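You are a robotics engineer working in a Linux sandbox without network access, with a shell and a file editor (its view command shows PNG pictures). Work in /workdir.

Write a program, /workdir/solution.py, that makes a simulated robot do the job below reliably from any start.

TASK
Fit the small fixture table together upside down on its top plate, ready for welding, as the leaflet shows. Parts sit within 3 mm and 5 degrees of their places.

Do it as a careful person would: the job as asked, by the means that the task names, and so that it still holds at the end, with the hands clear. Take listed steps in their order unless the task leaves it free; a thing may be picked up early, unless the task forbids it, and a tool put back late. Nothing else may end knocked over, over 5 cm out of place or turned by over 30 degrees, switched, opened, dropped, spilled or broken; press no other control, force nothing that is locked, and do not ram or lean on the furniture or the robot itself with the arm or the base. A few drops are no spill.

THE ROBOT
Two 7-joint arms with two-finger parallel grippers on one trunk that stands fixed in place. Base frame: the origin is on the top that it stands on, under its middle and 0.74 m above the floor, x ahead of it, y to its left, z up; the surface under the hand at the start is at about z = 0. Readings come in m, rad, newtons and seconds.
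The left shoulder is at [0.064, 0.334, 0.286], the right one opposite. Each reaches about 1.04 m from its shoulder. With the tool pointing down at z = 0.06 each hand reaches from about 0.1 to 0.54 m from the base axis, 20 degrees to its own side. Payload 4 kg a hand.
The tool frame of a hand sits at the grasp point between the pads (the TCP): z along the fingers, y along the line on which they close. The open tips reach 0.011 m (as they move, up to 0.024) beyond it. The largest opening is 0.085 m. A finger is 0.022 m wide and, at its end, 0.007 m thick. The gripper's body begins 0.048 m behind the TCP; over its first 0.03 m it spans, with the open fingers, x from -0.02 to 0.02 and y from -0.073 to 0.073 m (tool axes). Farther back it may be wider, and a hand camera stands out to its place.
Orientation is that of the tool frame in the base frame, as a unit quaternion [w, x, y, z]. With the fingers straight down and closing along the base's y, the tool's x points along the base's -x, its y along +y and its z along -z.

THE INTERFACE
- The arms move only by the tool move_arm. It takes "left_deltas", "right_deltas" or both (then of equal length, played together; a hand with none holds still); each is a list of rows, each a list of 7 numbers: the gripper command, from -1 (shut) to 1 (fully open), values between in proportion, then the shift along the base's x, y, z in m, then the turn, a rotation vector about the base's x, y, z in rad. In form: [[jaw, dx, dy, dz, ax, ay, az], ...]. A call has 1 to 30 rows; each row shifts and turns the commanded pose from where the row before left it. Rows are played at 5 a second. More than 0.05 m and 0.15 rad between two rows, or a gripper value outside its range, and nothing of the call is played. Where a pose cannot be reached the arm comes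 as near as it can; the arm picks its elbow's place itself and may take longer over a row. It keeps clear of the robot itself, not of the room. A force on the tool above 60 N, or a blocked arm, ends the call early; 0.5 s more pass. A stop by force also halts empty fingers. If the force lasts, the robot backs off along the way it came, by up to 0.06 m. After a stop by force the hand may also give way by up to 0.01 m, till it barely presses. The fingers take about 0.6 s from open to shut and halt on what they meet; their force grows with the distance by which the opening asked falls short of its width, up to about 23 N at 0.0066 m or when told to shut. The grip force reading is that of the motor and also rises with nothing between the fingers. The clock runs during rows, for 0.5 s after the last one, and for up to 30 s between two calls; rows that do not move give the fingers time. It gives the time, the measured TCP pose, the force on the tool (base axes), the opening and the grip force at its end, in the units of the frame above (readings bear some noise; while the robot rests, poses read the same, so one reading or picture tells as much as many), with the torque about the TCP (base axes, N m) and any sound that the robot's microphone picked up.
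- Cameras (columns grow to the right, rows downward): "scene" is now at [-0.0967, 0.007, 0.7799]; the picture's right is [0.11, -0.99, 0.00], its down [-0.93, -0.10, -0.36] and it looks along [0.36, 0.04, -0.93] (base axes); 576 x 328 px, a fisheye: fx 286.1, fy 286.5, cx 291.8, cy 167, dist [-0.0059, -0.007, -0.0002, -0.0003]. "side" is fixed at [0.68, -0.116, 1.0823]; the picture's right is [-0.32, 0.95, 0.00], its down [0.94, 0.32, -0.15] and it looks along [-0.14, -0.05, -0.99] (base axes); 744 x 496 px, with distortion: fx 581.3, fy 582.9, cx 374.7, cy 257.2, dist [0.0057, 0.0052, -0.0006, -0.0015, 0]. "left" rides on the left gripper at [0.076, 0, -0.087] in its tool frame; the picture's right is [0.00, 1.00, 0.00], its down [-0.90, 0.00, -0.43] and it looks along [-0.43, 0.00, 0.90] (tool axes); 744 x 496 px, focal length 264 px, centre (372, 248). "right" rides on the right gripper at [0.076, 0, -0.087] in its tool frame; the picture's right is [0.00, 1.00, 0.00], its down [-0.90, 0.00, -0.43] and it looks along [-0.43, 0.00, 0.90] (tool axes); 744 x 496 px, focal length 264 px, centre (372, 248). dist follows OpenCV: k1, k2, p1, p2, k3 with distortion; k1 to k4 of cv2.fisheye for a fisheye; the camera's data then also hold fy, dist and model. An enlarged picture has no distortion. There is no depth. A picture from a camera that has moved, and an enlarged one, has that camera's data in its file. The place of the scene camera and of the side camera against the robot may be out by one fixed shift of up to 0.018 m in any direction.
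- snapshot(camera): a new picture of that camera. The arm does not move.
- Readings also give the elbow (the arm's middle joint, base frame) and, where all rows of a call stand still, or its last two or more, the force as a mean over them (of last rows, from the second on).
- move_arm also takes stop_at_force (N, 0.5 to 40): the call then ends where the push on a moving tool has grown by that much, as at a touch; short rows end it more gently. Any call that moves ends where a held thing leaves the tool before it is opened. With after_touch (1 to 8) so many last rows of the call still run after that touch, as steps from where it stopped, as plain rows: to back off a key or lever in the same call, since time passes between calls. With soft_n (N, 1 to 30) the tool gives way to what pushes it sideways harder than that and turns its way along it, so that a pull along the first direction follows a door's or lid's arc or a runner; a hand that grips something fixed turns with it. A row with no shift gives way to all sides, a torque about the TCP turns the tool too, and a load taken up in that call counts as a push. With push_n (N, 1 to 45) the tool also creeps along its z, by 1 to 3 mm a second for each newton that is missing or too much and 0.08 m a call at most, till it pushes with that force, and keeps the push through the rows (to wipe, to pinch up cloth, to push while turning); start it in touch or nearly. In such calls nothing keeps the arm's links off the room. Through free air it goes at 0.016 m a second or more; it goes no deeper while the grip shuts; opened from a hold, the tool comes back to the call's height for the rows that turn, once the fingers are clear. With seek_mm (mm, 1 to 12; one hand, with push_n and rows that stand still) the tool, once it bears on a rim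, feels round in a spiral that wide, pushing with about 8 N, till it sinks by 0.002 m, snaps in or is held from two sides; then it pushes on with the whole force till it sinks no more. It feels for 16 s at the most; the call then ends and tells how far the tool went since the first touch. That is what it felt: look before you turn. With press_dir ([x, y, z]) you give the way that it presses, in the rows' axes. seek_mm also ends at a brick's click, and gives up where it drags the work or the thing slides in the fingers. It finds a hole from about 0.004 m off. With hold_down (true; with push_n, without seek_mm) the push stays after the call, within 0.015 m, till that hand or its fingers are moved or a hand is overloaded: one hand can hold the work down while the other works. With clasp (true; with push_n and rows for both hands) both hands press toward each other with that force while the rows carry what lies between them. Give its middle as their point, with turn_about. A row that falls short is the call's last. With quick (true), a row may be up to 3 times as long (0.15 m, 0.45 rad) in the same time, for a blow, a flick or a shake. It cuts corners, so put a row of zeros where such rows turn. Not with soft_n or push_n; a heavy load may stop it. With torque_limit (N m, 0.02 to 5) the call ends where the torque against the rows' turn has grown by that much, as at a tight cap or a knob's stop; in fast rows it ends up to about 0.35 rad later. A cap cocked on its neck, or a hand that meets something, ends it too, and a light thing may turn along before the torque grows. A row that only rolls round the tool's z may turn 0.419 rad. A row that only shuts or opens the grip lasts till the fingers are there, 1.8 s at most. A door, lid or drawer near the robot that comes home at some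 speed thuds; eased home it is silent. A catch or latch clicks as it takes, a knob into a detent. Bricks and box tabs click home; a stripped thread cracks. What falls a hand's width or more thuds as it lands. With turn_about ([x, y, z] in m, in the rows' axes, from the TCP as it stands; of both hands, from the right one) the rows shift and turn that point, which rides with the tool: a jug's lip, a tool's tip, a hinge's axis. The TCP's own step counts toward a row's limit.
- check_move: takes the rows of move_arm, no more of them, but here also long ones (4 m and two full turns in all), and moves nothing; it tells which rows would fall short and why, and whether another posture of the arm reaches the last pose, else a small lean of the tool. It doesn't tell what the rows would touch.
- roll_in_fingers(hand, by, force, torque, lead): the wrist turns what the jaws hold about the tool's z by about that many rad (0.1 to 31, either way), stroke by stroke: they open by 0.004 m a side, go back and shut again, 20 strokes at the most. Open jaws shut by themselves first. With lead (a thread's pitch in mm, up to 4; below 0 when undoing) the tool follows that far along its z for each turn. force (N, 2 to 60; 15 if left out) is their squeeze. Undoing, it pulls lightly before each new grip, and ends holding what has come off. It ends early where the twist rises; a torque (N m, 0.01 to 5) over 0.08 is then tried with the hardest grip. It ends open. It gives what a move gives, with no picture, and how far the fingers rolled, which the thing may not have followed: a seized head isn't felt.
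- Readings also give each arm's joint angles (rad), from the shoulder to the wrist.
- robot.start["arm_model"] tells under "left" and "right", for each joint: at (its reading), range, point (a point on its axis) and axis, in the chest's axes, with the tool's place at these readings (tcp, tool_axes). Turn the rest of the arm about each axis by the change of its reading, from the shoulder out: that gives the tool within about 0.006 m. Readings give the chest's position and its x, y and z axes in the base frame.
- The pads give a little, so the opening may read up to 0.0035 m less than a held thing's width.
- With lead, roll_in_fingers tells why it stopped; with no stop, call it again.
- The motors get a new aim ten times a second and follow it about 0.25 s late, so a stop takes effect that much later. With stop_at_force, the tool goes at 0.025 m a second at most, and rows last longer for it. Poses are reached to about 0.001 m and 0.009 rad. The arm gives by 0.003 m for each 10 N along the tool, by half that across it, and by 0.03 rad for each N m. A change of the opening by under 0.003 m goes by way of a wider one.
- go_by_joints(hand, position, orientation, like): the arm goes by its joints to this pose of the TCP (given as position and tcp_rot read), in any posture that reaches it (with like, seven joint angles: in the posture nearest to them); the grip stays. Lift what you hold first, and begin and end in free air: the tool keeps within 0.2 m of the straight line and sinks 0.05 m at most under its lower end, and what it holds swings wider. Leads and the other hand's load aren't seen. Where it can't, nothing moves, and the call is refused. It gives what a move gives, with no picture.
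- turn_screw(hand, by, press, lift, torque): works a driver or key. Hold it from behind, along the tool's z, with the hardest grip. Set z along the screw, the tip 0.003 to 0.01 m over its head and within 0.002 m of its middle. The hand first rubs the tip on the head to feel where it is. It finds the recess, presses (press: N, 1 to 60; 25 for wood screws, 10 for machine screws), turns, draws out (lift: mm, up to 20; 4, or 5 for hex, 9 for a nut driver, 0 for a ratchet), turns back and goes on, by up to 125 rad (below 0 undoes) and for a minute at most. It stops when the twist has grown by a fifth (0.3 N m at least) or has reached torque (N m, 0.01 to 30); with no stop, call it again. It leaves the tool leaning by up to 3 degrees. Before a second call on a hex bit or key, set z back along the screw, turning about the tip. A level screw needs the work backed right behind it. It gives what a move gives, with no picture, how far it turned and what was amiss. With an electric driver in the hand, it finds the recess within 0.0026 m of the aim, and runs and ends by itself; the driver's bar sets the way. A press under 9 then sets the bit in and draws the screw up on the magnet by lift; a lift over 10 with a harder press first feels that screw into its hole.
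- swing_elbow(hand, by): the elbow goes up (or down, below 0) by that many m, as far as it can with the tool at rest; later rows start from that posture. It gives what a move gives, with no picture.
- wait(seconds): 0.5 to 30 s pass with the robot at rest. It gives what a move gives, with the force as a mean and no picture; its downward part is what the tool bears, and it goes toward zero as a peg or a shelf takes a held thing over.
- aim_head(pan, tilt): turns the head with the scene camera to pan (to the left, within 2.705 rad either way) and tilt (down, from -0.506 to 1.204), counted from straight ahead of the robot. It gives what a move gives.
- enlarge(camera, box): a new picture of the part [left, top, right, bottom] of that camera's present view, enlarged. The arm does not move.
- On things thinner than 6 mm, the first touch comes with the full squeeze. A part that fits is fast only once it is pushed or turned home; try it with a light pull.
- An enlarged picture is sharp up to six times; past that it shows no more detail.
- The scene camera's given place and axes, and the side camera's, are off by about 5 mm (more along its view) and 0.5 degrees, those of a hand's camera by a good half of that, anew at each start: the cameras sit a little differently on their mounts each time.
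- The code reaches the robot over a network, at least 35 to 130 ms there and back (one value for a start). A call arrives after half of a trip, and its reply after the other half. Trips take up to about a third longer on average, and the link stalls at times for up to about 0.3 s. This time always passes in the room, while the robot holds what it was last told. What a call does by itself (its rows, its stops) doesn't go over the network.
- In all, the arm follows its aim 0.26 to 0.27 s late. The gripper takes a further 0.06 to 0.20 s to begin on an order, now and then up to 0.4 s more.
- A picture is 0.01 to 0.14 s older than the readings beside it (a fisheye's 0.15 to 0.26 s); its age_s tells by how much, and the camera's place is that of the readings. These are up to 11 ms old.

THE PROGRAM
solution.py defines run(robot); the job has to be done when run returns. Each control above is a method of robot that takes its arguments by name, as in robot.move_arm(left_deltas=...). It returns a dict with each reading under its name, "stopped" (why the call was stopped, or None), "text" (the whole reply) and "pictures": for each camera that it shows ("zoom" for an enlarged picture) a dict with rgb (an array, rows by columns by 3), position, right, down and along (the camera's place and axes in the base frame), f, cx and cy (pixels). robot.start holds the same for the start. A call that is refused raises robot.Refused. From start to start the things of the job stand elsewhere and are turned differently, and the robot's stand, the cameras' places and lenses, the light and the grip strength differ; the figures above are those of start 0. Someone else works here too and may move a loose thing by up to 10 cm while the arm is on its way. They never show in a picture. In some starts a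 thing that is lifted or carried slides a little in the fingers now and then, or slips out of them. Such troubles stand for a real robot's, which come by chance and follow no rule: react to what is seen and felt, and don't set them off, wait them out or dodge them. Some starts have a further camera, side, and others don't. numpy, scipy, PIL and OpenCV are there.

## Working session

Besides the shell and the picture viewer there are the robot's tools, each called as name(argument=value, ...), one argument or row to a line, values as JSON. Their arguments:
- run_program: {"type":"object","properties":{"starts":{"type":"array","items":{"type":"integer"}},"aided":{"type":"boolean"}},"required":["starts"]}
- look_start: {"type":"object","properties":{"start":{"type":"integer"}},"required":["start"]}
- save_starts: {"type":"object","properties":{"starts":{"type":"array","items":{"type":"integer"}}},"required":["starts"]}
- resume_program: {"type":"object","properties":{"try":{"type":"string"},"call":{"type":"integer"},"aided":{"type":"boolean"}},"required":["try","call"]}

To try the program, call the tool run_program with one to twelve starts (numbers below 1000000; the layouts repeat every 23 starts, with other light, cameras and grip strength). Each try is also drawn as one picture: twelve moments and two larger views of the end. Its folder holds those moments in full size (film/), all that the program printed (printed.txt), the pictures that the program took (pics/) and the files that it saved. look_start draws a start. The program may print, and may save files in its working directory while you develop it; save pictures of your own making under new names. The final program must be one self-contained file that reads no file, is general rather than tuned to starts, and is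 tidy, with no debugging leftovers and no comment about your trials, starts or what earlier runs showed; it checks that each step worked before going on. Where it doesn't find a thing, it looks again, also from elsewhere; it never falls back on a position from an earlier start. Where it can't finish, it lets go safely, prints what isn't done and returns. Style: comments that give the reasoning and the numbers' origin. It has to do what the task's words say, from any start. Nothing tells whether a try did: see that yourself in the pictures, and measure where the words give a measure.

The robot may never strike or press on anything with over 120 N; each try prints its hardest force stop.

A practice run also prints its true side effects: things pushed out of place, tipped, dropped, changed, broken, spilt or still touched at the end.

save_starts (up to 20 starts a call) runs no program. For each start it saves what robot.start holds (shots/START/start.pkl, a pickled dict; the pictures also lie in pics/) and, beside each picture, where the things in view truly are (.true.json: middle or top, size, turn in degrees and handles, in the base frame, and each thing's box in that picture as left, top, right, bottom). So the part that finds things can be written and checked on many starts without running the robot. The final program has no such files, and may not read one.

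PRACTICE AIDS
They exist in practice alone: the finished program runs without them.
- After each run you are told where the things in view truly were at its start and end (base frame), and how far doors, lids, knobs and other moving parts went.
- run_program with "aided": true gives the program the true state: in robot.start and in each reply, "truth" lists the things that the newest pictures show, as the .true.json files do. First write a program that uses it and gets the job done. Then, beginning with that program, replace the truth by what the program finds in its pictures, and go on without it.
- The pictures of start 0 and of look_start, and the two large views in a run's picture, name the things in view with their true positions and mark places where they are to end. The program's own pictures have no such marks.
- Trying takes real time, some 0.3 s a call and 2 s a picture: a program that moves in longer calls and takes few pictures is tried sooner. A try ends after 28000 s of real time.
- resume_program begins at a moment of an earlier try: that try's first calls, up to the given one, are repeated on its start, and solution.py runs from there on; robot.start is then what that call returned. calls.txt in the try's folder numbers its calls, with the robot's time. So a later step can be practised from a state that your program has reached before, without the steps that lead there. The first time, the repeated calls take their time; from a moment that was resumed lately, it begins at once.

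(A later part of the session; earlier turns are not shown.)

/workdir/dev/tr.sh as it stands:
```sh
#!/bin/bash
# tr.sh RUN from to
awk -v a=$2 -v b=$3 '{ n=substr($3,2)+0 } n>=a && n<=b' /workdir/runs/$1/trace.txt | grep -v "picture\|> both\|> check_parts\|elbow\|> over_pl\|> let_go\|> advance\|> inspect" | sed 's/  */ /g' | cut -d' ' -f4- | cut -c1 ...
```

run_program(
  starts=[44,9,18,34],
  aided=true,
)

```text
start 44: the program ran to its end; ended at 565 s after 405 calls; force stops 0; side effects: none; picture: runs/032_start44/film.png
truly, at the start (base frame, m): long rib middle [0.817, 0.175, 0.024], turned -90.0 degrees; short rib middle [0.217, 0.135, 0.024], turned -90.0 degrees; long rib middle [0.772, 0.175, 0.024], turned -90.0 degrees; short rib middle [0.172, 0.135, 0.024], turned -90.0 degrees; long rib middle [0.728, 0.175, 0.024], turned -90.0 degrees; short rib middle [0.127, 0.135, 0.024], turned -90.0 degrees; long rib middle [0.683, 0.175, 0.024], turned -90.0 degrees; short rib middle [0.083, 0.135, 0.024], turned -90.0 degrees; red leg frame middle [0.529, 0.297, 0.058], turned 174.0 degrees; red leg frame middle [0.306, 0.323, 0.058], turned 10.0 degrees; leaflet middle [0.368, -0.094, 0.133], turned 177.0 degrees; slotted top plate middle [0.45, 0.135, 0.003], turned -180.0 degrees
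truly, at the end (base frame, m): long rib middle [0.45, 0.227, 0.021], turned -180.0 degrees; short rib middle [0.349, 0.135, 0.021], turned -90.0 degrees; long rib middle [0.45, 0.043, 0.021], turned 0.0 degrees; short rib middle [0.552, 0.135, 0.021], turned -90.0 degrees; long rib middle [0.45, 0.192, 0.021], turned 0.0 degrees; short rib middle [0.313, 0.135, 0.021], turned -90.0 degrees; long rib middle [0.45, 0.078, 0.021], turned 0.0 degrees; short rib middle [0.587, 0.135, 0.021], turned -90.0 degrees; red leg frame middle [0.332, 0.135, 0.063], turned -90.0 degrees; red leg frame middle [0.57, 0.134, 0.063], turned -90.0 degrees; slotted top plate middle [0.45, 0.135, 0.003], turned -180.0 degrees; leaflet middle [0.368, -0.094, 0.133], turned 177.0 degrees
All ten parts are seen at their places.

start 9: the program ran to its end; ended at 697 s after 479 calls; force stops 0; side effects: none; picture: runs/032_start9/film.png
truly, at the start (base frame, m): long rib middle [0.817, 0.175, 0.024], turned -90.0 degrees; short rib middle [0.217, 0.135, 0.024], turned -90.0 degrees; long rib middle [0.772, 0.175, 0.024], turned -90.0 degrees; short rib middle [0.172, 0.135, 0.024], turned -90.0 degrees; long rib middle [0.727, 0.175, 0.024], turned -90.0 degrees; short rib middle [0.127, 0.135, 0.024], turned -90.0 degrees; long rib middle [0.682, 0.175, 0.024], turned -90.0 degrees; short rib middle [0.082, 0.135, 0.024], turned -90.0 degrees; red leg frame middle [0.55, 0.298, 0.058], turned 171.0 degrees; red leg frame middle [0.24, 0.33, 0.058], turned 169.0 degrees; leaflet middle [0.546, -0.158, 0.133], turned -174.0 degrees; slotted top plate middle [0.45, 0.135, 0.003], turned -180.0 degrees
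truly, at the end (base frame, m): long rib middle [0.45, 0.043, 0.021], turned -180.0 degrees; short rib middle [0.552, 0.135, 0.021], turned -90.0 degrees; long rib middle [0.45, 0.227, 0.021], turned -180.0 degrees; short rib middle [0.349, 0.135, 0.021], turned -90.0 degrees; long rib middle [0.45, 0.079, 0.021], turned 0.0 degrees; short rib middle [0.587, 0.135, 0.021], turned -90.0 degrees; long rib middle [0.45, 0.192, 0.021], turned 0.0 degrees; short rib middle [0.313, 0.135, 0.021], turned -90.0 degrees; red leg frame middle [0.57, 0.136, 0.063], turned 90.0 degrees; red leg frame middle [0.331, 0.135, 0.063], turned 90.0 degrees; slotted top plate middle [0.45, 0.135, 0.003], turned 180.0 degrees; leaflet middle [0.546, -0.158, 0.133], turned -174.0 degrees
All ten parts are seen at their places.

start 18: the program ran to its end; ended at 583 s after 462 calls; force stops 0; side effects: none; picture: runs/032_start18/film.png
truly, at the start (base frame, m): long rib middle [0.817, 0.175, 0.024], turned -90.0 degrees; short rib middle [0.217, 0.135, 0.024], turned -90.0 degrees; long rib middle [0.772, 0.175, 0.024], turned -90.0 degrees; short rib middle [0.172, 0.135, 0.024], turned -90.0 degrees; long rib middle [0.728, 0.175, 0.024], turned -90.0 degrees; short rib middle [0.127, 0.135, 0.024], turned -90.0 degrees; long rib middle [0.683, 0.175, 0.024], turned -90.0 degrees; short rib middle [0.083, 0.135, 0.024], turned -90.0 degrees; red leg frame middle [0.516, 0.304, 0.058], turned -162.0 degrees; red leg frame middle [0.239, 0.319, 0.058], turned 21.0 degrees; leaflet middle [0.514, -0.188, 0.133], turned 178.0 degrees; slotted top plate middle [0.45, 0.135, 0.003], turned -180.0 degrees
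truly, at the end (base frame, m): long rib middle [0.45, 0.227, 0.021], turned -180.0 degrees; short rib middle [0.349, 0.135, 0.021], turned -90.0 degrees; long rib middle [0.45, 0.043, 0.021], turned 0.0 degrees; short rib middle [0.552, 0.135, 0.021], turned -90.0 degrees; long rib middle [0.45, 0.192, 0.021], turned 0.0 degrees; short rib middle [0.313, 0.135, 0.021], turned -90.0 degrees; long rib middle [0.45, 0.079, 0.021], turned 0.0 degrees; short rib middle [0.587, 0.135, 0.021], turned -90.0 degrees; red leg frame middle [0.332, 0.135, 0.063], turned -90.0 degrees; red leg frame middle [0.57, 0.136, 0.063], turned -90.0 degrees; slotted top plate middle [0.45, 0.135, 0.003], turned -180.0 degrees; leaflet middle [0.514, -0.188, 0.133], turned 178.0 degrees
All ten parts are seen at their places.

start 34: the program ran to its end; ended at 602 s after 470 calls; force stops 0; side effects: none; picture: runs/032_start34/film.png
truly, at the start (base frame, m): long rib middle [0.817, 0.175, 0.024], turned -90.0 degrees; short rib middle [0.217, 0.135, 0.024], turned -90.0 degrees; long rib middle [0.772, 0.175, 0.024], turned -90.0 degrees; short rib middle [0.172, 0.135, 0.024], turned -90.0 degrees; long rib middle [0.728, 0.175, 0.024], turned -90.0 degrees; short rib middle [0.127, 0.135, 0.024], turned -90.0 degrees; long rib middle [0.683, 0.175, 0.024], turned -90.0 degrees; short rib middle [0.083, 0.135, 0.024], turned -90.0 degrees; red leg frame middle [0.642, 0.19, 0.058], turned 89.0 degrees; red leg frame middle [0.239, 0.303, 0.058], turned 13.0 degrees; leaflet middle [0.565, -0.142, 0.133], turned -174.0 degrees; slotted top plate middle [0.45, 0.135, 0.003], turned -180.0 degrees
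truly, at the end (base frame, m): long rib middle [0.45, 0.227, 0.021], turned 180.0 degrees; short rib middle [0.349, 0.135, 0.021], turned -90.0 degrees; long rib middle [0.45, 0.043, 0.021], turned 0.0 degrees; short rib middle [0.552, 0.135, 0.021], turned -90.0 degrees; long rib middle [0.45, 0.191, 0.021], turned 0.0 degrees; short rib middle [0.313, 0.135, 0.021], turned -90.0 degrees; long rib middle [0.45, 0.079, 0.021], turned 0.0 degrees; short rib middle [0.587, 0.135, 0.021], turned -90.0 degrees; red leg frame middle [0.331, 0.134, 0.063], turned 90.0 degrees; red leg frame middle [0.57, 0.134, 0.063], turned 90.0 degrees; slotted top plate middle [0.45, 0.135, 0.003], turned 180.0 degrees; leaflet middle [0.565, -0.142, 0.133], turned -174.0 degrees
All ten parts are seen at their places.
```

```bash
cd /workdir; python dev/brief.py 032 | cut -c1-700; dev/tr.sh 032_start44 36 125 170 | grep -v "rest error" | head -50
```

```text
032_start9 HOOK lay PLAN leg frame@(0.5496 0.2984 0.0576 y171.1 t0) [side cost 1.80 tool-tilt 90 roll -0] goal #45 aside skimF HOOK head PLAN leg frame@(0.5487 0.3301 0.0150 y0.3 t90) [post cost 0.30 tool-tilt 36 roll -90] goal#64 aside | 0#74 aside | 0#93 SHORT#94 JOINTS#96 aside | 0#114 w0 | 1#142 w2 | 2#172 w2 | 3#202 caught w9 | 4#242 w2 | 5#273 w0 | 6#301 !!drop#312 LOST#313 fallens | 6#326 aside | 6#347 anew w0 | 7#393 w0 | 8#421 w0 | 9#450 w0 END t696.5 cpu56
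032_start18 HOOK lay PLAN leg frame@(0.5161 0.3037 0.0577 y17.9 t0) [side cost 0.00 tool-tilt 90 roll 0] goal (0#43 aside skimF HOOK head PLAN leg frame@(0.5168 0.3193 0.0150 y0.3 t90) [post cost 0.00 tool-tilt 44 roll -90] goal#61 aside | 0#71 aside | 0#90 aside | 0#109 caught w9 | 1#150 caught w9 | 2#190 caught w9 | 3#230 w0 | 4#258 w1 | 5#287 w1 | 6#316 w0 | 7#344 w0 | 8#373 w9F anew w0 | 9#431 w1 END t582.7 cpu42
032_start34 HOOK lay PLAN leg frame@(0.2387 0.3030 0.0575 y12.7 t0) [side cost 0.00 tool-tilt 90 roll 0] goal (0#43 aside skimF HOOK head PLAN leg frame@(0.3300 0.3169 0.0150 y0.1 t90) [post cost 0.30 tool-tilt 36 roll -90] goal#61 aside | 0#71 aside skimF | 0#85 aside | 0#106 aside | 0#125 caught w9 | 1#166 w1 | 2#196 w0 | 3#224 caught w9 | 4#264 caught w9 | 5#304 w0 | 6#332 w0 | 7#360 w0 | 8#389 caught w9 | 9#429 caught w9 END t602.4 cpu42
032_start44 HOOK lay PLAN leg frame@(0.5296 0.2970 0.0574 y174.4 t0) [side cost 0.00 tool-tilt 90 roll 0] goal (#43 aside skimF HOOK head PLAN leg frame@(0.5301 0.3271 0.0150 y-0.0 t90) [post cost 0.00 tool-tilt 44 roll -90] goa#62 aside | 0#72 SHORT#73 JOINTS#75 aside | 0#93 aside | 0#113 w3 | 1#147 w2 | 2#177 w1 | 3#206 w0 | 4#234 w0 | 5#262 w0 | 6#290 w0 | 7#319 w0 | 8#348 w0 | 9#376 w0 END t565.4 cpu45
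#43 < measure_anew True leg frame@(0.5296 0.2970 0.0574 y174.4 t0) vs truth [-0.6 -0.1 -0.6] yaw 0.4 tilt 0.0/0
#43 HOOK lay PLAN leg frame@(0.5296 0.2970 0.0574 y174.4 t0) [side cost 0.00 tool-tilt 90 roll 0] goal (0.5296 0.3270 0.0150 y-0.1 t90)
#43 > pick leg frame@(0.5296 0.2970 0.0574 y174.4 t0) [side cost 0.00 tool-tilt 90 roll 0]
#46 move ['stop_at_force'] pos-aim [-0.8 -0.7 2.1] z 102.0 F [-0.7 0.7 0.2] o 51.2 
#48 < pick True vs truth [-0.1 -1.1 -0.2] yaw 0.4 tilt 0.5/0
#48 > set_down (0.5296 0.3270 0.0150 y-0.1 t90) 0.05
#48 > skim (0.5289 0.2845 0.0287 y-0.1 t180)
#48 < skim False 
#51 move ['stop_at_force'] pos-aim [ 0.6 -0.3 5.1] z 24.8 F [-0. 0.2 -4.5] o 29.8 stopped in row 8 (left hand): the force 
#62 < measure_anew True leg frame@(0.5301 0.3271 0.0150 y-0.0 t90) vs truth [-0.1 -0.1 -0. ] yaw -0.0 tilt 90.0/90
#62 HOOK head PLAN leg frame@(0.5301 0.3271 0.0150 y-0.0 t90) [post cost 0.00 tool-tilt 44 roll -90] goal (0.5301 0.3421 0.0575 y179.9 t180)
#62 > pick leg frame@(0.5301 0.3271 0.0150 y-0.0 t90) [post cost 0.00 tool-tilt 44 roll -90]
#65 move ['stop_at_force'] pos-aim [ 0.2 -1.1 -2. ] z 26.0 F [-0.5 -0.3 0.7] o 51.5 
#67 < pick True vs truth [ 0.3 -1. 0.4] yaw -0.1 tilt 90.1/90
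#67 > set_down (0.5301 0.3421 0.0575 y179.9 t180) 0.05
#70 move ['stop_at_force'] pos-aim [0.4 0.2 4.2] z 78.1 F [ 0.1 -0.5 -3.5] o 30.0 stopped in row 8 (left hand): the force 
#72 < next_plan PLAN leg frame@(0.5301 0.3421 0.0575 y179.9 t180) [post cost 0.00 tool-tilt 46 roll 0] goal (0.5301 0.3271 0.0150 y-0.1 t90) cpu 0.1
#73 CHECK left hand would fall short: row 21, 22, 23, 24, 25, 26, 27 (row 21: joint 6, 7 at its end (1 is at the shoulder); short by 0.006 m and 0.105 rad; another postur
#75 by joints [-0.2 0.4 0. 1.3 -0.2 1.5 -1.4] 
#83 < measure 0.93 leg frame@(0.3061 0.3234 0.0574 y10.2 t0) vs truth [ 0.1 0.4 -0.6] yaw 0.2 tilt 0.1/0 0.94 0.90 0.98
#83 < measure_anew True leg frame@(0.5309 0.3423 0.0576 y179.7 t180) vs truth [ 0.1 -0.3 -0.4] yaw -0.3 tilt 179.9/180
#83 < inspect True 
#83 > pick leg frame@(0.5309 0.3423 0.0576 y179.7 t180) [post cost 0.00 tool-tilt 46 roll -0]
#86 move ['stop_at_force'] pos-aim [ 1.4 -0.6 0.5] z 78.1 F [-0.2 -0.2 0.2] o 51.5 
#88 < pick True vs truth [ 0.6 -0.9 0.4] yaw -0.4 tilt 179.8/180
#88 > set_down (0.5301 0.3271 0.0150 y-0.1 t90) 0.05
#91 move ['stop_at_force'] pos-aim [0.4 1.1 4.5] z 30.6 F [-0.3 0.6 -4.4] o 30.3 stopped in row 8 (left hand): the force 
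#93 < next_plan PLAN leg frame@(0.5301 0.3271 0.0150 y-0.1 t90) [side cost 0.00 tool-tilt 0 roll -90] goal (0.5301 0.3421 0.0575 y179.9 t0) cpu 0.2
#102 < measure 0.95 leg frame@(0.3062 0.3237 0.0575 y10.2 t0) vs truth [ 0.3 0.7 -0.5] yaw 0.2 tilt 0.1/0 0.96 0.94 0.97
#102 < measure_anew True leg frame@(0.5291 0.3287 0.0150 y-0.1 t90) vs truth [-0.1 -0.7 -0. ] yaw -0.1 tilt 90.0/90
#102 < inspect True 
#102 > pick leg frame@(0.5291 0.3287 0.0150 y-0.1 t90) [side cost 0.00 tool-tilt 0 roll -90]
#105 move ['stop_at_force'] pos-aim [1.1 1.1 0.5] z 24.8 F [ 0.2 -1.4 0.2] o 51.2 
#107 < pick True vs truth [ 0.4 -0.3 0.1] yaw -0.3 tilt 89.9/90
#107 > set_down (0.5301 0.3421 0.0575 y179.9 t0) 0.05
#107 < route legs 3 height 0.166 cpu 2.2
#111 move ['stop_at_force'] pos-aim [ 0.2 -1. 4.2] z 100.2 F [-0.5 0.3 -3.3] o 30.1 stopped in row 8 (left hand): the force 
#113 < next_plan PLAN long rib@(0.6829 0.1754 0.0234 y89.9 t0) [top cost 0.00 tool-tilt 0 roll 0] goal (0.4501 0.0790 0.0210 y-0.1 t0) cpu 0.7
#119 < measure 0.99 long rib@(0.6827 0.1757 0.0235 y90.0 t0) vs truth [-0.7 -0.3 -0.5] yaw -0.0 tilt 0.2/0 0.99 1.00 0.97
#119 < inspect True cpu 2.0
#119 > pick long rib@(0.6827 0.1757 0.0235 y90.0 t0) [top cost 0.00 tool-tilt 0 roll 0]
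#122 move ['stop_at_force'] pos-aim [ 0.7 -0.2 -2.4] z 34.1 F [-0.4 0.6 -0.7] o 20.8 
#124 < pick True vs truth [-0.6 0.1 0.2] yaw 0.0 tilt 0.7/1
#124 > seat (0.0000 -0.0565 0.0185 y0.0 t0) True
```

```bash
cd /workdir && ls dev dev/s runs | head -120 && wc -l dev/s/* && cat dev/build.sh
```

```text
dev:
a2
aided1.py
base.py
brief.py
build.sh
ed.py
hook_drop.py
hook_head.py
hook_resume.tpl
ins.py
kin0.py
lg.py
mont.py
pf0.py
s
s_old
s_old2
s_old3
s_old4
s_old5
s_old6
s_old7
show.py
showz.py
t_case.py
t_case2.py
t_drag.py
t_fallen.py
t_fallen2.py
t_fr.py
t_leaf.py
t_leaf2.py
t_leaf3.py
t_plan.py
t_stand.py
t_stress.py
t_stress2.py
tr.sh
tv.py
x_seek.py

dev/s:
10_geom.py
20_vision.py
30_arm.py
40_plan.py
50_job.py
90_dev.py

runs:
003_start3
004_start3
005_start3
006_start3
007_start4
008_start4
009_start4
010_start4
011_start4
012_start0
012_start11
012_start7
013_start0
013_start1
013_start10
013_start11
013_start12
013_start2
013_start22
013_start5
013_start6
013_start7
013_start8
013_start9
014_start4
014_start9
015_start10
016_start24
016_start28
016_start30
017_start3
017_start7
018_start0
018_start1
018_start10
018_start11
018_start12
018_start2
018_start22
018_start4
018_start5
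018_start6
018_start8
018_start9
019_start0
019_start22
020_start0
020_start1
020_start10
020_start11
020_start12
020_start2
020_start5
020_start6
020_start8
020_start9
021_start10
021_start13
021_start14
021_start15
021_start16
021_start17
021_start18
021_start19
021_start20
021_start21
021_start23
021_start9
022_start13
   255 dev/s/10_geom.py
   243 dev/s/20_vision.py
   240 dev/s/30_arm.py
   418 dev/s/40_plan.py
   703 dev/s/50_job.py
   109 dev/s/90_dev.py
  1968 total
#!/bin/bash
# build.sh [dev [extra file]]
cd /workdir/dev/s
python - "$@" <<'P'
import sys,glob
parts=[open(f).read().strip('\n') for f in sorted(glob.glob('[0-8]*.py'))]
s='\n\n\n'.join(parts)+'\n'
if len(sys.argv)>2: s+='\n\n'+open(sys.argv[2]).read()
if len(sys.argv)>1: s+=open('90_dev.py').read()
compile(s,'solution.py','exec'); open('/workdir/solution.py','w').write(s)
P
```

```bash
cd /workdir && cat dev/s/10_geom.py dev/s/20_vision.py
```

```text
import contextlib
import copy
import functools
import itertools
from collections import namedtuple

import cv2
import numpy as np
from scipy.ndimage import gaussian_filter1d, map_coordinates
from scipy.optimize import linprog, minimize
from scipy.spatial.transform import Rotation

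# ---------------------------------------------------------------- poses

UP = np.array([0.0, 0.0, 1.0])


def unit(v):
    v = np.asarray(v, float)
    return v / (np.linalg.norm(v, axis=-1, keepdims=True) + 1e-12)


def turn(v):
    return cv2.Rodrigues(np.array(v, float))[0]


def rotvec(R):
    return Rotation.from_matrix(R).as_rotvec()


def wrap(angle):
    return (angle + np.pi) % (2 * np.pi) - np.pi


def heading(angle):
    return np.array([np.cos(angle), np.sin(angle), 0.0])


def bearing(v):
    return np.arctan2(v[1], v[0])


def at_height(p, z):
    return np.array([p[0], p[1], z])


class Pose:
    """A place p and axes R (columns); a @ b chains two poses, a(points) maps points."""

    def __init__(self, p=(0, 0, 0), R=np.eye(3)):
        self.p, self.R = np.array(p, float), np.array(R, float)

    def __matmul__(self, other):
        return Pose(self(other.p), self.R @ other.R)

    def __call__(self, points):
        return np.asarray(points) @ self.R.T + self.p

    def __add__(self, shift):
        return Pose(self.p + shift, self.R)

    def inverse(self):
        return Pose(-self.p @ self.R, self.R.T)

    def nudged(self, x):
        """Shifted by x[:3] and turned by x[3:], both in its own axes."""
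        return self @ Pose(x[:3], turn(x[3:]))


def level(p, yaw):
    return Pose(p, turn(yaw * UP))


def rolled(angle, about_z=0.0):
    """A turn about the line along x at that height."""
    return Pose(about_z * UP, turn((angle, 0, 0))) @ Pose(-about_z * UP)


ENDWISE = (Pose(), level((0, 0, 0), np.pi))     # every part is the same when turned end for end


# ---------------------------------------------------------------- the parts

class Shape:
    """A solid made of boxes (x0, x1, y0, y1, z0, z1), with points along its edges.

    Own axes: x along the part, y through it, z up as it is to stand; origin in its middle.
    """

    def __init__(self, name, colour, boxes):
        self.name, self.colour = name, colour
        self.boxes = np.array(boxes, float).reshape(-1, 3, 2)
        self.low, self.high = self.boxes[..., 0].min(0), self.boxes[..., 1].max(0)
        self.corners = np.array([corner for box in self.boxes for corner in itertools.product(*box)])
        rows = []
        for box, axis in itertools.product(self.boxes, range(3)):
            i, j = (axis + 1) % 3, (axis + 2) % 3
            count = max(3, round(np.ptp(box[axis]) / 0.005))
            for a, b, t in itertools.product((0, 1), (0, 1), (np.arange(count) + 0.5) / count):
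                point = np.empty(3)
                point[[axis, i, j]] = box[axis, 0] + t * np.ptp(box[axis]), box[i, a], box[j, b]
                rows.append((point, (2 * a - 1) * np.eye(3)[i], (2 * b - 1) * np.eye(3)[j]))
        rows = np.array(rows)
        # Where another box carries one of the two faces on, the edge is only a seam.
        step = 1e-4 * (rows[:, 1] - rows[:, 2])
        real = (self.distance(rows[:, 0] + step) > 0) & (self.distance(rows[:, 0] - step) > 0)
        self.edges = rows[real]         # point, and the normals of the two faces that meet there
        self.skin = rows[real, 0]

    def distance(self, points):
        gap = np.maximum(self.boxes[..., 0] - points[:, None], points[:, None] - self.boxes[..., 1])
        return np.linalg.norm(np.maximum(gap, 0), axis=2).min(1)


def rib_shape(name, length, tab_at, notches_at, notched_top):
    """4 mm sheet, 36 mm high on two tabs of 22 x 4 mm; notches of 5 x 18 mm."""
    cuts = sorted([-length / 2, length / 2]
                  + [s * n + d for n in notches_at for s in (-1, 1) for d in (-0.0025, 0.0025)])
    plain, notched = ((-0.016, 0.002), (0.002, 0.02))[::1 if notched_top else -1]
    outline = ([(cuts[0], cuts[-1], *plain)] + [(a, b, *notched) for a, b in zip(cuts[::2], cuts[1::2])]
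               + [(s * tab_at - 0.011, s * tab_at + 0.011, -0.02, -0.016) for s in (-1, 1)])
    shape = Shape(name, 'steel', [(a, b, -0.002, 0.002, c, d) for a, b, c, d in outline])
    # The mouth of each notch is chamfered by 2 mm, so its corners lie that far off.
    x, _, z = shape.edges[:, 0].T
    off = x - np.sign(x) * np.where(np.abs(x) < np.mean(notches_at), *notches_at)
    depth = np.abs(z - (0.02 if notched_top else -0.016))
    mouth = np.abs(off) < 0.0046 - np.minimum(depth, 0.0022)
    corner = mouth & (depth < 1e-6) & (np.abs(shape.edges[:, 1:, 0]).sum(1) > 0)
    shape.edges[corner, 0, 0] += 0.002 * np.sign(off[corner])
    shape.edges = shape.edges[corner | ~mouth]
    return shape


LONG_AT = (0.0565, 0.092)       # inner and outer long ribs, from the plate's middle
SHORT_AT = (0.1015, 0.137)      # inner and outer short ribs
POST_AT = 0.07425               # a frame's two posts, from its middle
LONG = rib_shape('long rib', 0.296, 0.060, SHORT_AT, True)
SHORT = rib_shape('short rib', 0.206, 0.026, LONG_AT, False)
FRAME = Shape('leg frame', 'red', [(-0.0971, 0.0971, -0.015, 0.015, 0.0275, 0.0575)]
              + [(x - 0.015, x + 0.015, -0.015, 0.015, -0.0575, 0.0275) for x in (-POST_AT, POST_AT)])


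def row_shape(rib):
    """Four ribs as they stand in a full rack."""
    row = Shape(rib.name, rib.colour, [box + [[0], [y], [0]] for y in SLOTS for box in rib.boxes])
    row.edges = np.concatenate([rib.edges + np.outer((1, 0, 0), (0, y, 0)) for y in SLOTS])
    return row


def plate_shape():
    """Only the top face's rims: slots of 23 x 5 mm for the tabs, and eight holes of 16 mm."""
    shape = Shape('plate', 'steel', [(-0.15, 0.15, -0.105, 0.105, -0.0025, 0.0025)])
    rows = [row for row in shape.edges if row[1:, 2].sum() > 0]
    slots = ([(0.060, y, 0.0115, 0.0025) for y in LONG_AT] + [(x, 0.026, 0.0025, 0.0115) for x in SHORT_AT])
    for signs in itertools.product((-1, 1), (-1, 1), (1,)):
        for (x, y, a, b), side in itertools.product(slots, (-1, 1)):
            for t in np.linspace(-1, 1, 9 if a > b else 3)[1:-1]:
                rows.append(np.array([(x + t * a, y + side * b, 0.0025), UP, (0, -side, 0)]) * signs)
            for t in np.linspace(-1, 1, 9 if b > a else 3)[1:-1]:
                rows.append(np.array([(x + side * a, y + t * b, 0.0025), UP, (-side, 0, 0)]) * signs)
        for x, angle in itertools.product((0.025, 0.075), np.arange(20) * np.pi / 10):
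            rows.append(np.array([0.008 * heading(angle) + (x, 0.025, 0.0025), UP, -heading(angle)]) * signs)
    shape.edges = np.array(rows)
    return shape


def rack_shape(comb_at):
    """Two combs, 18 mm high and with four slots 45 mm apart, joined by two low rails."""
    teeth = [(-0.0865, -0.0705), (-0.0645, -0.0255), (-0.0195, 0.0195), (0.0255, 0.0645), (0.0705, 0.0865)]
    return Shape('rack', 'brown',
                 [(x - 0.006, x + 0.006, *tooth, 0, COMB_TOP) for x in (-comb_at, comb_at) for tooth in teeth]
                 + [(-comb_at, comb_at, y - 0.006, y + 0.006, 0, 0.008) for y in (-0.0805, 0.0805)])


def tip_length(width):
    """How far the fingertips reach beyond the TCP: 24 mm shut, 11 mm open, along an arc."""
    return 0.024 - 0.013 * (width / 0.085) ** 2


@functools.cache
def hand_shape(width, hollow=False):
    """The hand in tool axes at that opening: fingertips, pads, their two links, body, camera and wrist.

    A finger is 7 mm thick at its end, and twice that from 9 mm farther back. Unless hollow, the room
    between the fingers counts as filled: nothing but the part to be gripped may get there.
    """
    half, body, tip = width / 2, 0.066 + 0.007 * width / 0.085, tip_length(width)
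    finger = [(0.011, half + 0.007, tip - 0.005, tip), (0.011, half + 0.011, tip - 0.009, tip - 0.005),
              (0.011, half + 0.014, -0.012, tip - 0.009), (0.014, half + 0.016, -0.03, -0.012),
              (0.018, min(body, half + 0.04), -0.048, -0.03)]
    return Shape('hand', 'black',
                 [(-x, x, *across, a, b) for x, y, a, b in finger
                  for across in ([(-y, -half), (half, y)] if hollow else [(-y, y)])]
                 + [(-0.02, 0.02, -body, body, -0.078, -0.048), (0.02, 0.11, -0.03, 0.03, -0.12, -0.07),
                    (-0.045, 0.045, -0.045, 0.045, -0.36, -0.078)])


COMB_TOP = 0.018
SLOTS = 0.045 * np.array([-1.5, -0.5, 0.5, 1.5])
PLATE = plate_shape()
RACK = {LONG: rack_shape(0.0885), SHORT: rack_shape(0.074)}
ROW = {LONG: row_shape(LONG), SHORT: row_shape(SHORT)}
# The leaflet is an A3 sheet that leans on an easel: points round its rim, and a stack of boxes round both.
CORNERS = np.array([(-0.21, -0.095, 0), (0.21, -0.095, 0), (0.21, 0.04, 0.265), (-0.21, 0.04, 0.265)])
SHEET = np.linspace(CORNERS, np.roll(CORNERS, -1, 0), 16, endpoint=False, axis=1).reshape(-1, 3)
LEAFLET = Shape('leaflet', 'steel', [(-0.21, 0.21, -0.097 + 0.51 * z, 0.097 - 0.15 * z, z, z + 0.0166)
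                                     for z in 0.0166 * np.arange(16)])
COLUMN = Shape('column', 'white', [(-0.047, 0.047, -0.047, 0.047, 0, 0.33)])    # under a shoulder
POST = Shape('post', 'black', [(-0.018, 0.018, -0.018, 0.018, 0, 0.7)])         # under the head


class Thing:
    """A shape at a pose in the base frame."""

    def __init__(self, shape, pose):
        self.shape, self.pose = shape, pose

    def points(self):
        return self.pose(self.shape.skin)

    def bounds(self):
        corners = self.pose(self.shape.corners)
        return corners.min(0), corners.max(0)

    def gap(self, other, enough=0.03):
        """The least distance between the two things, if it is less than enough."""
        for a, b in ((self, other), (other, self)):
            into, low, high = a.pose.inverse() @ b.pose, a.shape.low - enough, a.shape.high + enough
            corners = into(b.shape.corners)
            if (corners.min(0) > high).any() or (corners.max(0) < low).any():
                break
            points = into(b.shape.skin)
            enough = a.shape.distance(points[((points > low) & (points < high)).all(1)]).min(initial=enough)
        return enough

    def holds(self, points, depth=0.0):
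        """Which of the points lie that deep inside this thing."""
        points, boxes = self.pose.inverse()(points)[:, None], self.shape.boxes
        return ((boxes[..., 0] + depth <= points) & (points <= boxes[..., 1] - depth)).all(2).any(1)

    def meets(self, starts, ends):
        """For each straight way, the share of it that lies before this thing; 1 if it passes clear."""
        into = self.pose.inverse()
        start = into(starts)
        ray = into(ends) - start
        ray[np.abs(ray) < 1e-9] = 1e-9
        cross = (self.shape.boxes - start[:, None, :, None]) / ray[:, None, :, None]
        enter, leave = cross.min(3).max(2), cross.max(3).min(2)
        return np.where((enter < leave) & (leave > 0), enter, 1).min(1, initial=1)


def in_line(a, b, within):
    """Whether two long things at these poses would take up the same ground."""
    along, across = b.R[:, 0] @ (a.p - b.p), np.cross(b.R[:, 0], a.p - b.p)[2]
    return abs(along) < 0.1 and abs(across) < within and abs(a.R[:, 0] @ b.R[:, 0]) > 0.95
# ---------------------------------------------------------------- seeing

Match = namedtuple('Match', 'overall lengthwise cross')


def ramp(value, low, high):
    return np.clip((value - low) / (high - low), 0, 1)


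class View:
    """One picture without distortion: its camera, and how much each pixel looks like a part."""

    def __init__(self, picture, correction=np.zeros(6), opening=None):
        axes = np.column_stack([picture['right'], picture['down'], picture['along']])
        self.given = Pose(picture['position'], Rotation.from_matrix(axes).as_matrix())
        self.camera = self.given.nudged(correction)
        self.f = picture['f']
        self.centre = np.array([picture['cx'], picture['cy']]) - 0.5    # pixels counted at their middles
        # The cameras' colour casts differ, so each picture is balanced to make the bench's wood
        # (its commonest warm colour) come out as 160 : 133 : 94. Steel is then grey or bluish.
        rgb = picture['rgb'].astype(np.float32) + 6
        r, g, b = rgb.reshape(-1, 3).T
        wood = (r > 1.3 * b) & (r * b < 1.02 * g * g) & (g > 60)
        if wood.mean() > 0.03:
            rgb *= np.float32((160, 133, 94) / np.median(rgb.reshape(-1, 3)[wood], axis=0))
        r, g, b = np.log(cv2.GaussianBlur(rgb, (0, 0), 0.6)).transpose(2, 0, 1)
        self.rgb = rgb
        self.mask = {'steel': ramp(r - b, 0.42, 0.16), 'red': ramp(r - g - 0.6 * (g - b), 0.15, 0.38)}
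        self.wood = np.uint8((np.abs(r - b - 0.56) < 0.16) & (np.abs(r - g - 0.2) < 0.09) & (g > np.log(50)))
        self.paper = (np.abs(r - b - 0.13) < 0.17) & (b > np.log(120))      # bright, and a little warm
        self.clear = np.ones(r.shape, np.uint8)
        if opening is not None:
            self.blank_fingers(opening)

    def blank_fingers(self, opening):
        """The gripper's outline in its own camera, as tangents from the optical axis."""
        inner = opening / 2 / 0.125
        finger = [(inner - 0.015, 0.06), (inner + 0.13, 0.06), (inner + 0.24, 0.28), (inner + 0.47, 0.28),
                  (inner + 1.3, 0.85), (inner + 1.3, 1.1), (-0.1, 1.1), (-0.1, 0.68), (inner - 0.015, 0.68)]
        for side in (-1, 1):
            cv2.fillPoly(self.clear, [np.int32(self.centre + self.f * np.array(finger) * (side, 1))], 0)

    def lit(self):
        """The same view without its deep shadows: under a quarter of the wood's brightness, edges fade out."""
        view = copy.copy(self)
        view.clear = self.clear * (cv2.dilate(cv2.GaussianBlur(self.rgb[..., 1], (0, 0), 1), np.ones((3, 3))) > 30)
        return view

    def project(self, points, camera=None):
        x = (camera or self.camera).inverse()(points)
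        return self.centre + self.f * x[..., :2] / np.maximum(x[..., 2:], 1e-3)

    def read(self, layer, pixels, outside=0.0):
        return map_coordinates(layer, [pixels[..., 1], pixels[..., 0]], output=np.float32, order=1, cval=outside)

    def shows(self, points):
        return self.read(self.clear, self.project(points)) > 0.99

    def outline(self, thing, others, creases=False):
        """The thing's edge points in sight (own axes); for each the outward normal in the picture,
        whether it is on the rim of the thing's image, and whether its edge runs lengthwise."""
        shape, eye = thing.shape, thing.pose.inverse()(self.camera.p)
        point, first, second = shape.edges.transpose(1, 0, 2)
        sight, along = eye - point, np.cross(first, second)
        facing = np.array([(sight * first).sum(1) > 0, (sight * second).sum(1) > 0])
        rim = facing[0] != facing[1]
        out = unit(np.cross(along, sight))
        out *= np.sign((out * (first + second)).sum(1, keepdims=True))
        world = thing.pose(point + 3e-4 * (first + second))
        # Edges on the bench are left out: their shadows would shift them.
        use = (rim | (creases & facing.all(0))) & (world[:, 2] > 0.002) & self.shows(world)
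        for other in [thing, *others]:
            use[use] = other.meets(world[use], self.camera.p) == 1
        if shape is FRAME:
            # The tubes' long corners are rounded to 3 mm; the outline runs inside the sharp corner.
            rounded = np.abs(np.where(point[:, 2] > 0.027, along[:, 0], along[:, 2]))
            point = point + 0.003 * rounded[:, None] * (out - first - second)
        point, along, out = point[use], along[use], out[use]
        pixel = self.project(thing.pose(point))
        normal = unit(self.project(thing.pose(point + 1e-4 * along)) - pixel)[:, ::-1] * (-1, 1)
        normal *= np.sign(((self.project(thing.pose(point + 1e-4 * out)) - pixel) * normal).sum(1, keepdims=True))
        return point, normal, rim[use], np.abs(along[:, 0]) > 0.7

    def seek(self, thing, point, normal, rim, reach):
        """Seeks each edge point within reach (m) across its edge; gives the pixels, and which were found."""
        pixel, mask = self.project(thing.pose(point)), self.mask[thing.shape.colour]
        span = max(1.5, reach * self.f / np.linalg.norm(self.camera.p - thing.pose.p))
        steps = np.arange(-round(2 * span) - 6, round(2 * span) + 7) / 2
        probes = (pixel[:, None, None] + steps[:, None, None] * normal[:, None, None]
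                  + np.array([-1, 0, 1])[:, None] * (normal[:, ::-1] * (-1, 1))[:, None, None])

        def slope(layer, blur):
            return gaussian_filter1d(self.read(layer, probes, np.nan).mean(2), blur, 1, order=1, mode='nearest')

        strength = np.nan_to_num(np.sqrt(sum(slope(self.rgb[..., c], 1.3) ** 2 for c in range(3))))
        # Of the peaks, prefer a near one, and on a rim one where the part's colour ends.
        leaving = np.nan_to_num(-slope(mask, 2.5)) * 7 * rim[:, None]
        peak = (strength >= np.roll(strength, 1, 1)) & (strength > np.roll(strength, -1, 1)) & (np.abs(steps) <= span)
        merit = peak * np.sqrt(strength) * np.maximum(0, 0.3 + leaving) * np.exp(-0.5 * (steps / span) ** 2)
        best, rows = np.clip(merit.argmax(1), 1, len(steps) - 2), np.arange(len(point))
        before, top, after = (strength[rows, best + k] for k in (-1, 0, 1))
        shift = steps[best] + 0.25 * (before - after) / np.minimum(before - 2 * top + after, -1e-6)
        pixel = pixel + shift[:, None] * normal
        # Just inside the edge there must be the part's colour, unless that face is too dark to show any.
        inside, outside = (self.read(self.rgb[..., 1], pixel + side * normal) for side in (-1.2, 1.2))
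        fits = (self.read(mask, pixel - 1.2 * normal) > 0.4) | (inside < np.minimum(80, 0.7 * outside))
        return pixel, (merit.max(1, initial=0) > 0) & (top > 3) & fits

    def cover(self, thing):
        """The pixels that the thing covers, and two more all round."""
        layer = np.zeros(self.clear.shape, np.uint8)
        for box in thing.pose(thing.shape.corners).reshape(-1, 8, 3):
            if self.camera.inverse()(box)[:, 2].min() > 0.02:
                cv2.fillConvexPoly(layer, cv2.convexHull(np.int32(np.round(self.project(box)))), 1)
        return cv2.dilate(layer, np.ones((5, 5))) > 0

    def unexplained(self, shape, known):
        """How much each pixel looks like a part of that shape that is not among the known things."""
        layer = self.mask[shape.colour].copy()
        r, g, b = np.log(cv2.GaussianBlur(self.rgb, (0, 0), 0.6)).transpose(2, 0, 1)
        if shape is SHORT:
            layer *= ramp(b - r, 0.12, 0.28)        # blued steel; the plate and the long ribs are grey
        for thing in known:
            cover = self.cover(thing)
            if thing.shape is PLATE and shape is LONG and cover.any():
                # Lit alike, a long rib is about twice as bright as the plate round it.
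                ground = cv2.medianBlur(np.uint8(40 * np.where(cover, g, np.median(g[cover]))), 81) / 40
                layer[cover] *= ramp(g - ground, 0.12, 0.35)[cover]
            elif thing.shape in (shape, LEAFLET, COLUMN) or (thing.shape is SHORT and shape is LONG):
                layer[cover] = np.minimum(layer[cover], 0.3)
        return np.where(self.clear, layer, 0.3)

    def ridges(self, distance):
        """How much each pixel looks like the top edge of a rib at that distance: a bright line of steel."""
        size = 2 * round(0.005 * self.f / distance) + 1
        lines = cv2.morphologyEx(np.log(self.rgb[..., 2]), cv2.MORPH_TOPHAT, np.ones((size, size)))
        return ramp(lines, 0.05, 0.5)

    def bars(self, shape, height, around, radius, count, layer=None):
        """Rough poses of the shape's main bar, lying level at that height near a point.

        The picture is laid flat at that height and turned in steps; a bar has the part's colour
        along its core, and not on its flanks nor past its ends. A rib's flanks are taken halfway
        to its neighbours in the rack, 45 mm away.
        """
        core, flank = {PLATE: (0.095, 0.118), FRAME: (0.011, 0.034)}.get(shape, (0.001, 0.0225))
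        cell = 0.004 if shape is PLATE else 0.002
        half = round((radius + shape.high[0] + 0.03) / cell)
        axis = np.arange(-half, half + 1) * cell
        grid = np.stack([*np.meshgrid(around[0] + axis, around[1] + axis), np.full((len(axis),) * 2, height)], -1)
        layer = np.where(self.clear, self.mask[shape.colour], 0.4) if layer is None else layer
        flat = self.read(layer, self.project(grid), 0.4)
        length, width, aside = (round(v / cell) for v in (shape.high[0] - 0.004, core, flank))
        beyond, too_far, hits = round((shape.high[0] + 0.022) / cell), np.hypot(axis, axis[:, None]) > radius, []
        for yaw in np.radians(np.arange(0, 180, 1.5)):
            turned = cv2.warpAffine(flat, cv2.getRotationMatrix2D((half, half), np.degrees(yaw), 1), flat.shape)
            body, strip, end = (cv2.blur(turned, (2 * a + 1, 2 * b + 1))
                                for a, b in ((length, width), (length, 1), (3, max(1, width))))
            score = (body - 0.35 * (np.roll(strip, aside, 0) + np.roll(strip, -aside, 0))
                     - 0.15 * (np.roll(end, beyond, 1) + np.roll(end, -beyond, 1)))
            score[too_far] = 0
            for row, col in np.argwhere((score > 0.35) & (score == cv2.dilate(score, np.ones((9, 25))))):
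                hits.append((score[row, col], yaw, axis[col], axis[row]))
        poses = []
        for _, yaw, x, y in sorted(hits, reverse=True)[:100 * count]:
            pose = level(at_height(around, height), yaw) @ Pose((x, y, 0))
            if len(poses) < count and not any(in_line(pose, other, 0.02) for other in poses):
                poses.append(pose)
        return poses


def slide(thing, views, others, reach):
    """The thing's pose, shifted lengthwise to where its ends and notches best part its colour from the rest.

    On the plate all is steel, so a step in brightness counts too (in full from 30 grey levels).
    """
    shifts = np.arange(-reach, reach, 0.0005)
    score = -np.abs(shifts)
    for view in views:
        point, normal, _, lengthwise = view.outline(thing, others)
        pixel = view.project(thing.pose(point[~lengthwise] + shifts[:, None, None] * (1, 0, 0)))
        out, mask, green = normal[~lengthwise], view.mask[thing.shape.colour], view.rgb[..., 1]
        score += (view.read(mask, pixel - 2 * out, 0.5) - view.read(mask, pixel + 2 * out, 0.5)).sum(1)
        score += ramp(np.abs(view.read(green, pixel - out) - view.read(green, pixel + out)), 0, 30).sum(1)
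    return thing.pose @ Pose((shifts[score.argmax()], 0, 0))


def fit(thing, views, others, give, reach=0.004, calibrate=False):
    """Moves the thing till its edges lie on those in the views.

    give: how far its pose may be off (shifts and turns in its own axes). With calibrate, the
    common error of the views' camera mount is solved for as well and put into the views.
    Returns the shares of its edges that lie within a pixel of those seen.
    """
    start, x = thing.pose, np.zeros(12 if calibrate else 6)
    spread = np.r_[give, [0.005] * 3, [0.01] * 3][:len(x)]      # the mount: as stated for the robot
    for span in (reach, reach / 2, reach / 4, 0, 0):
        seen, lengthwise, hit = [], [], []
        for view in views:
            point, normal, rim, runs = view.outline(thing, others, span == 0 and 'rib' in thing.shape.name)
            pixel, found = view.seek(thing, point, normal, rim, span)
            seen.append((view, point[found], pixel[found], normal[found]))
            lengthwise += list(runs)
            hit += list(found)

        def misses(x):
            pose = start.nudged(x[:6])
            return np.concatenate([((view.project(pose(point), view.given.nudged(x[6:]) if calibrate else None)
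                                     - pixel) * normal).sum(1) for view, point, pixel, normal in seen])

        # Robust weights, scaled to the span: a miss of a third of it counts half.
        scale = max(0.4, span * views[0].f / np.linalg.norm(views[0].camera.p - start.p) / 3)
        for _ in range(4):
            miss = misses(x)
            slopes = np.column_stack([(misses(x + 1e-6 * e) - miss) / 1e-6 for e in np.eye(len(x))])
            weighted = slopes.T / (scale ** 2 + miss ** 2) / 4      # neighbouring points err together
            x -= np.linalg.solve(weighted @ slopes + np.diag(spread ** -2.0), weighted @ miss + x / spread ** 2)
        thing.pose = start.nudged(x[:6])
        if calibrate:
            for view in views:
                view.camera = view.given.nudged(x[6:])
    lengthwise, hit = np.array(lengthwise, bool), np.array(hit, bool)
    hit[hit.copy()] = np.abs(misses(x)) < 1
    groups = (hit, 20), (hit[lengthwise], 20), (hit[~lengthwise], 6)        # fewer points than that prove little
    return Match(*(some.sum() / max(least, len(some)) for some, least in groups))


def centre_line(views, layers, pose, shape, blur):
    """The straight line near a rough level pose along which all views have the most of their layers."""
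    stations, size = np.linspace(-0.85, 0.85, 13), 2 if shape is FRAME else 1
    across, heights = size * np.linspace(-0.03, 0.03, 21), size * np.linspace(0, 0.075, 26)
    grid = level(at_height(pose.p, 0), bearing(pose.R[:, 0]))(
        np.stack(np.meshgrid(stations * shape.high[0], across, heights, indexing='ij'), -1))
    volume = sum(view.read(cv2.GaussianBlur(layer, (0, 0), blur * view.f / np.linalg.norm(view.camera.p - pose.p)),
                           view.project(grid), 0.3) for view, layer in zip(views, layers))
    a, h, b, k = np.indices(volume.shape[1:] * 2).reshape(4, -1)        # both ends' cells
    total = sum(cut[np.int32(a + t * (b - a) + 0.5), np.int32(h + t * (k - h) + 0.5)]
                for t, cut in zip(np.linspace(0, 1, len(stations)), volume))
    best = total.argmax()
    first, last = grid[0, a[best], h[best]], grid[-1, b[best], k[best]]
    along = unit(last - first)
    side = unit(np.cross(UP, along))
    return Pose((first + last) / 2, np.column_stack([along, side, np.cross(along, side)]))
```

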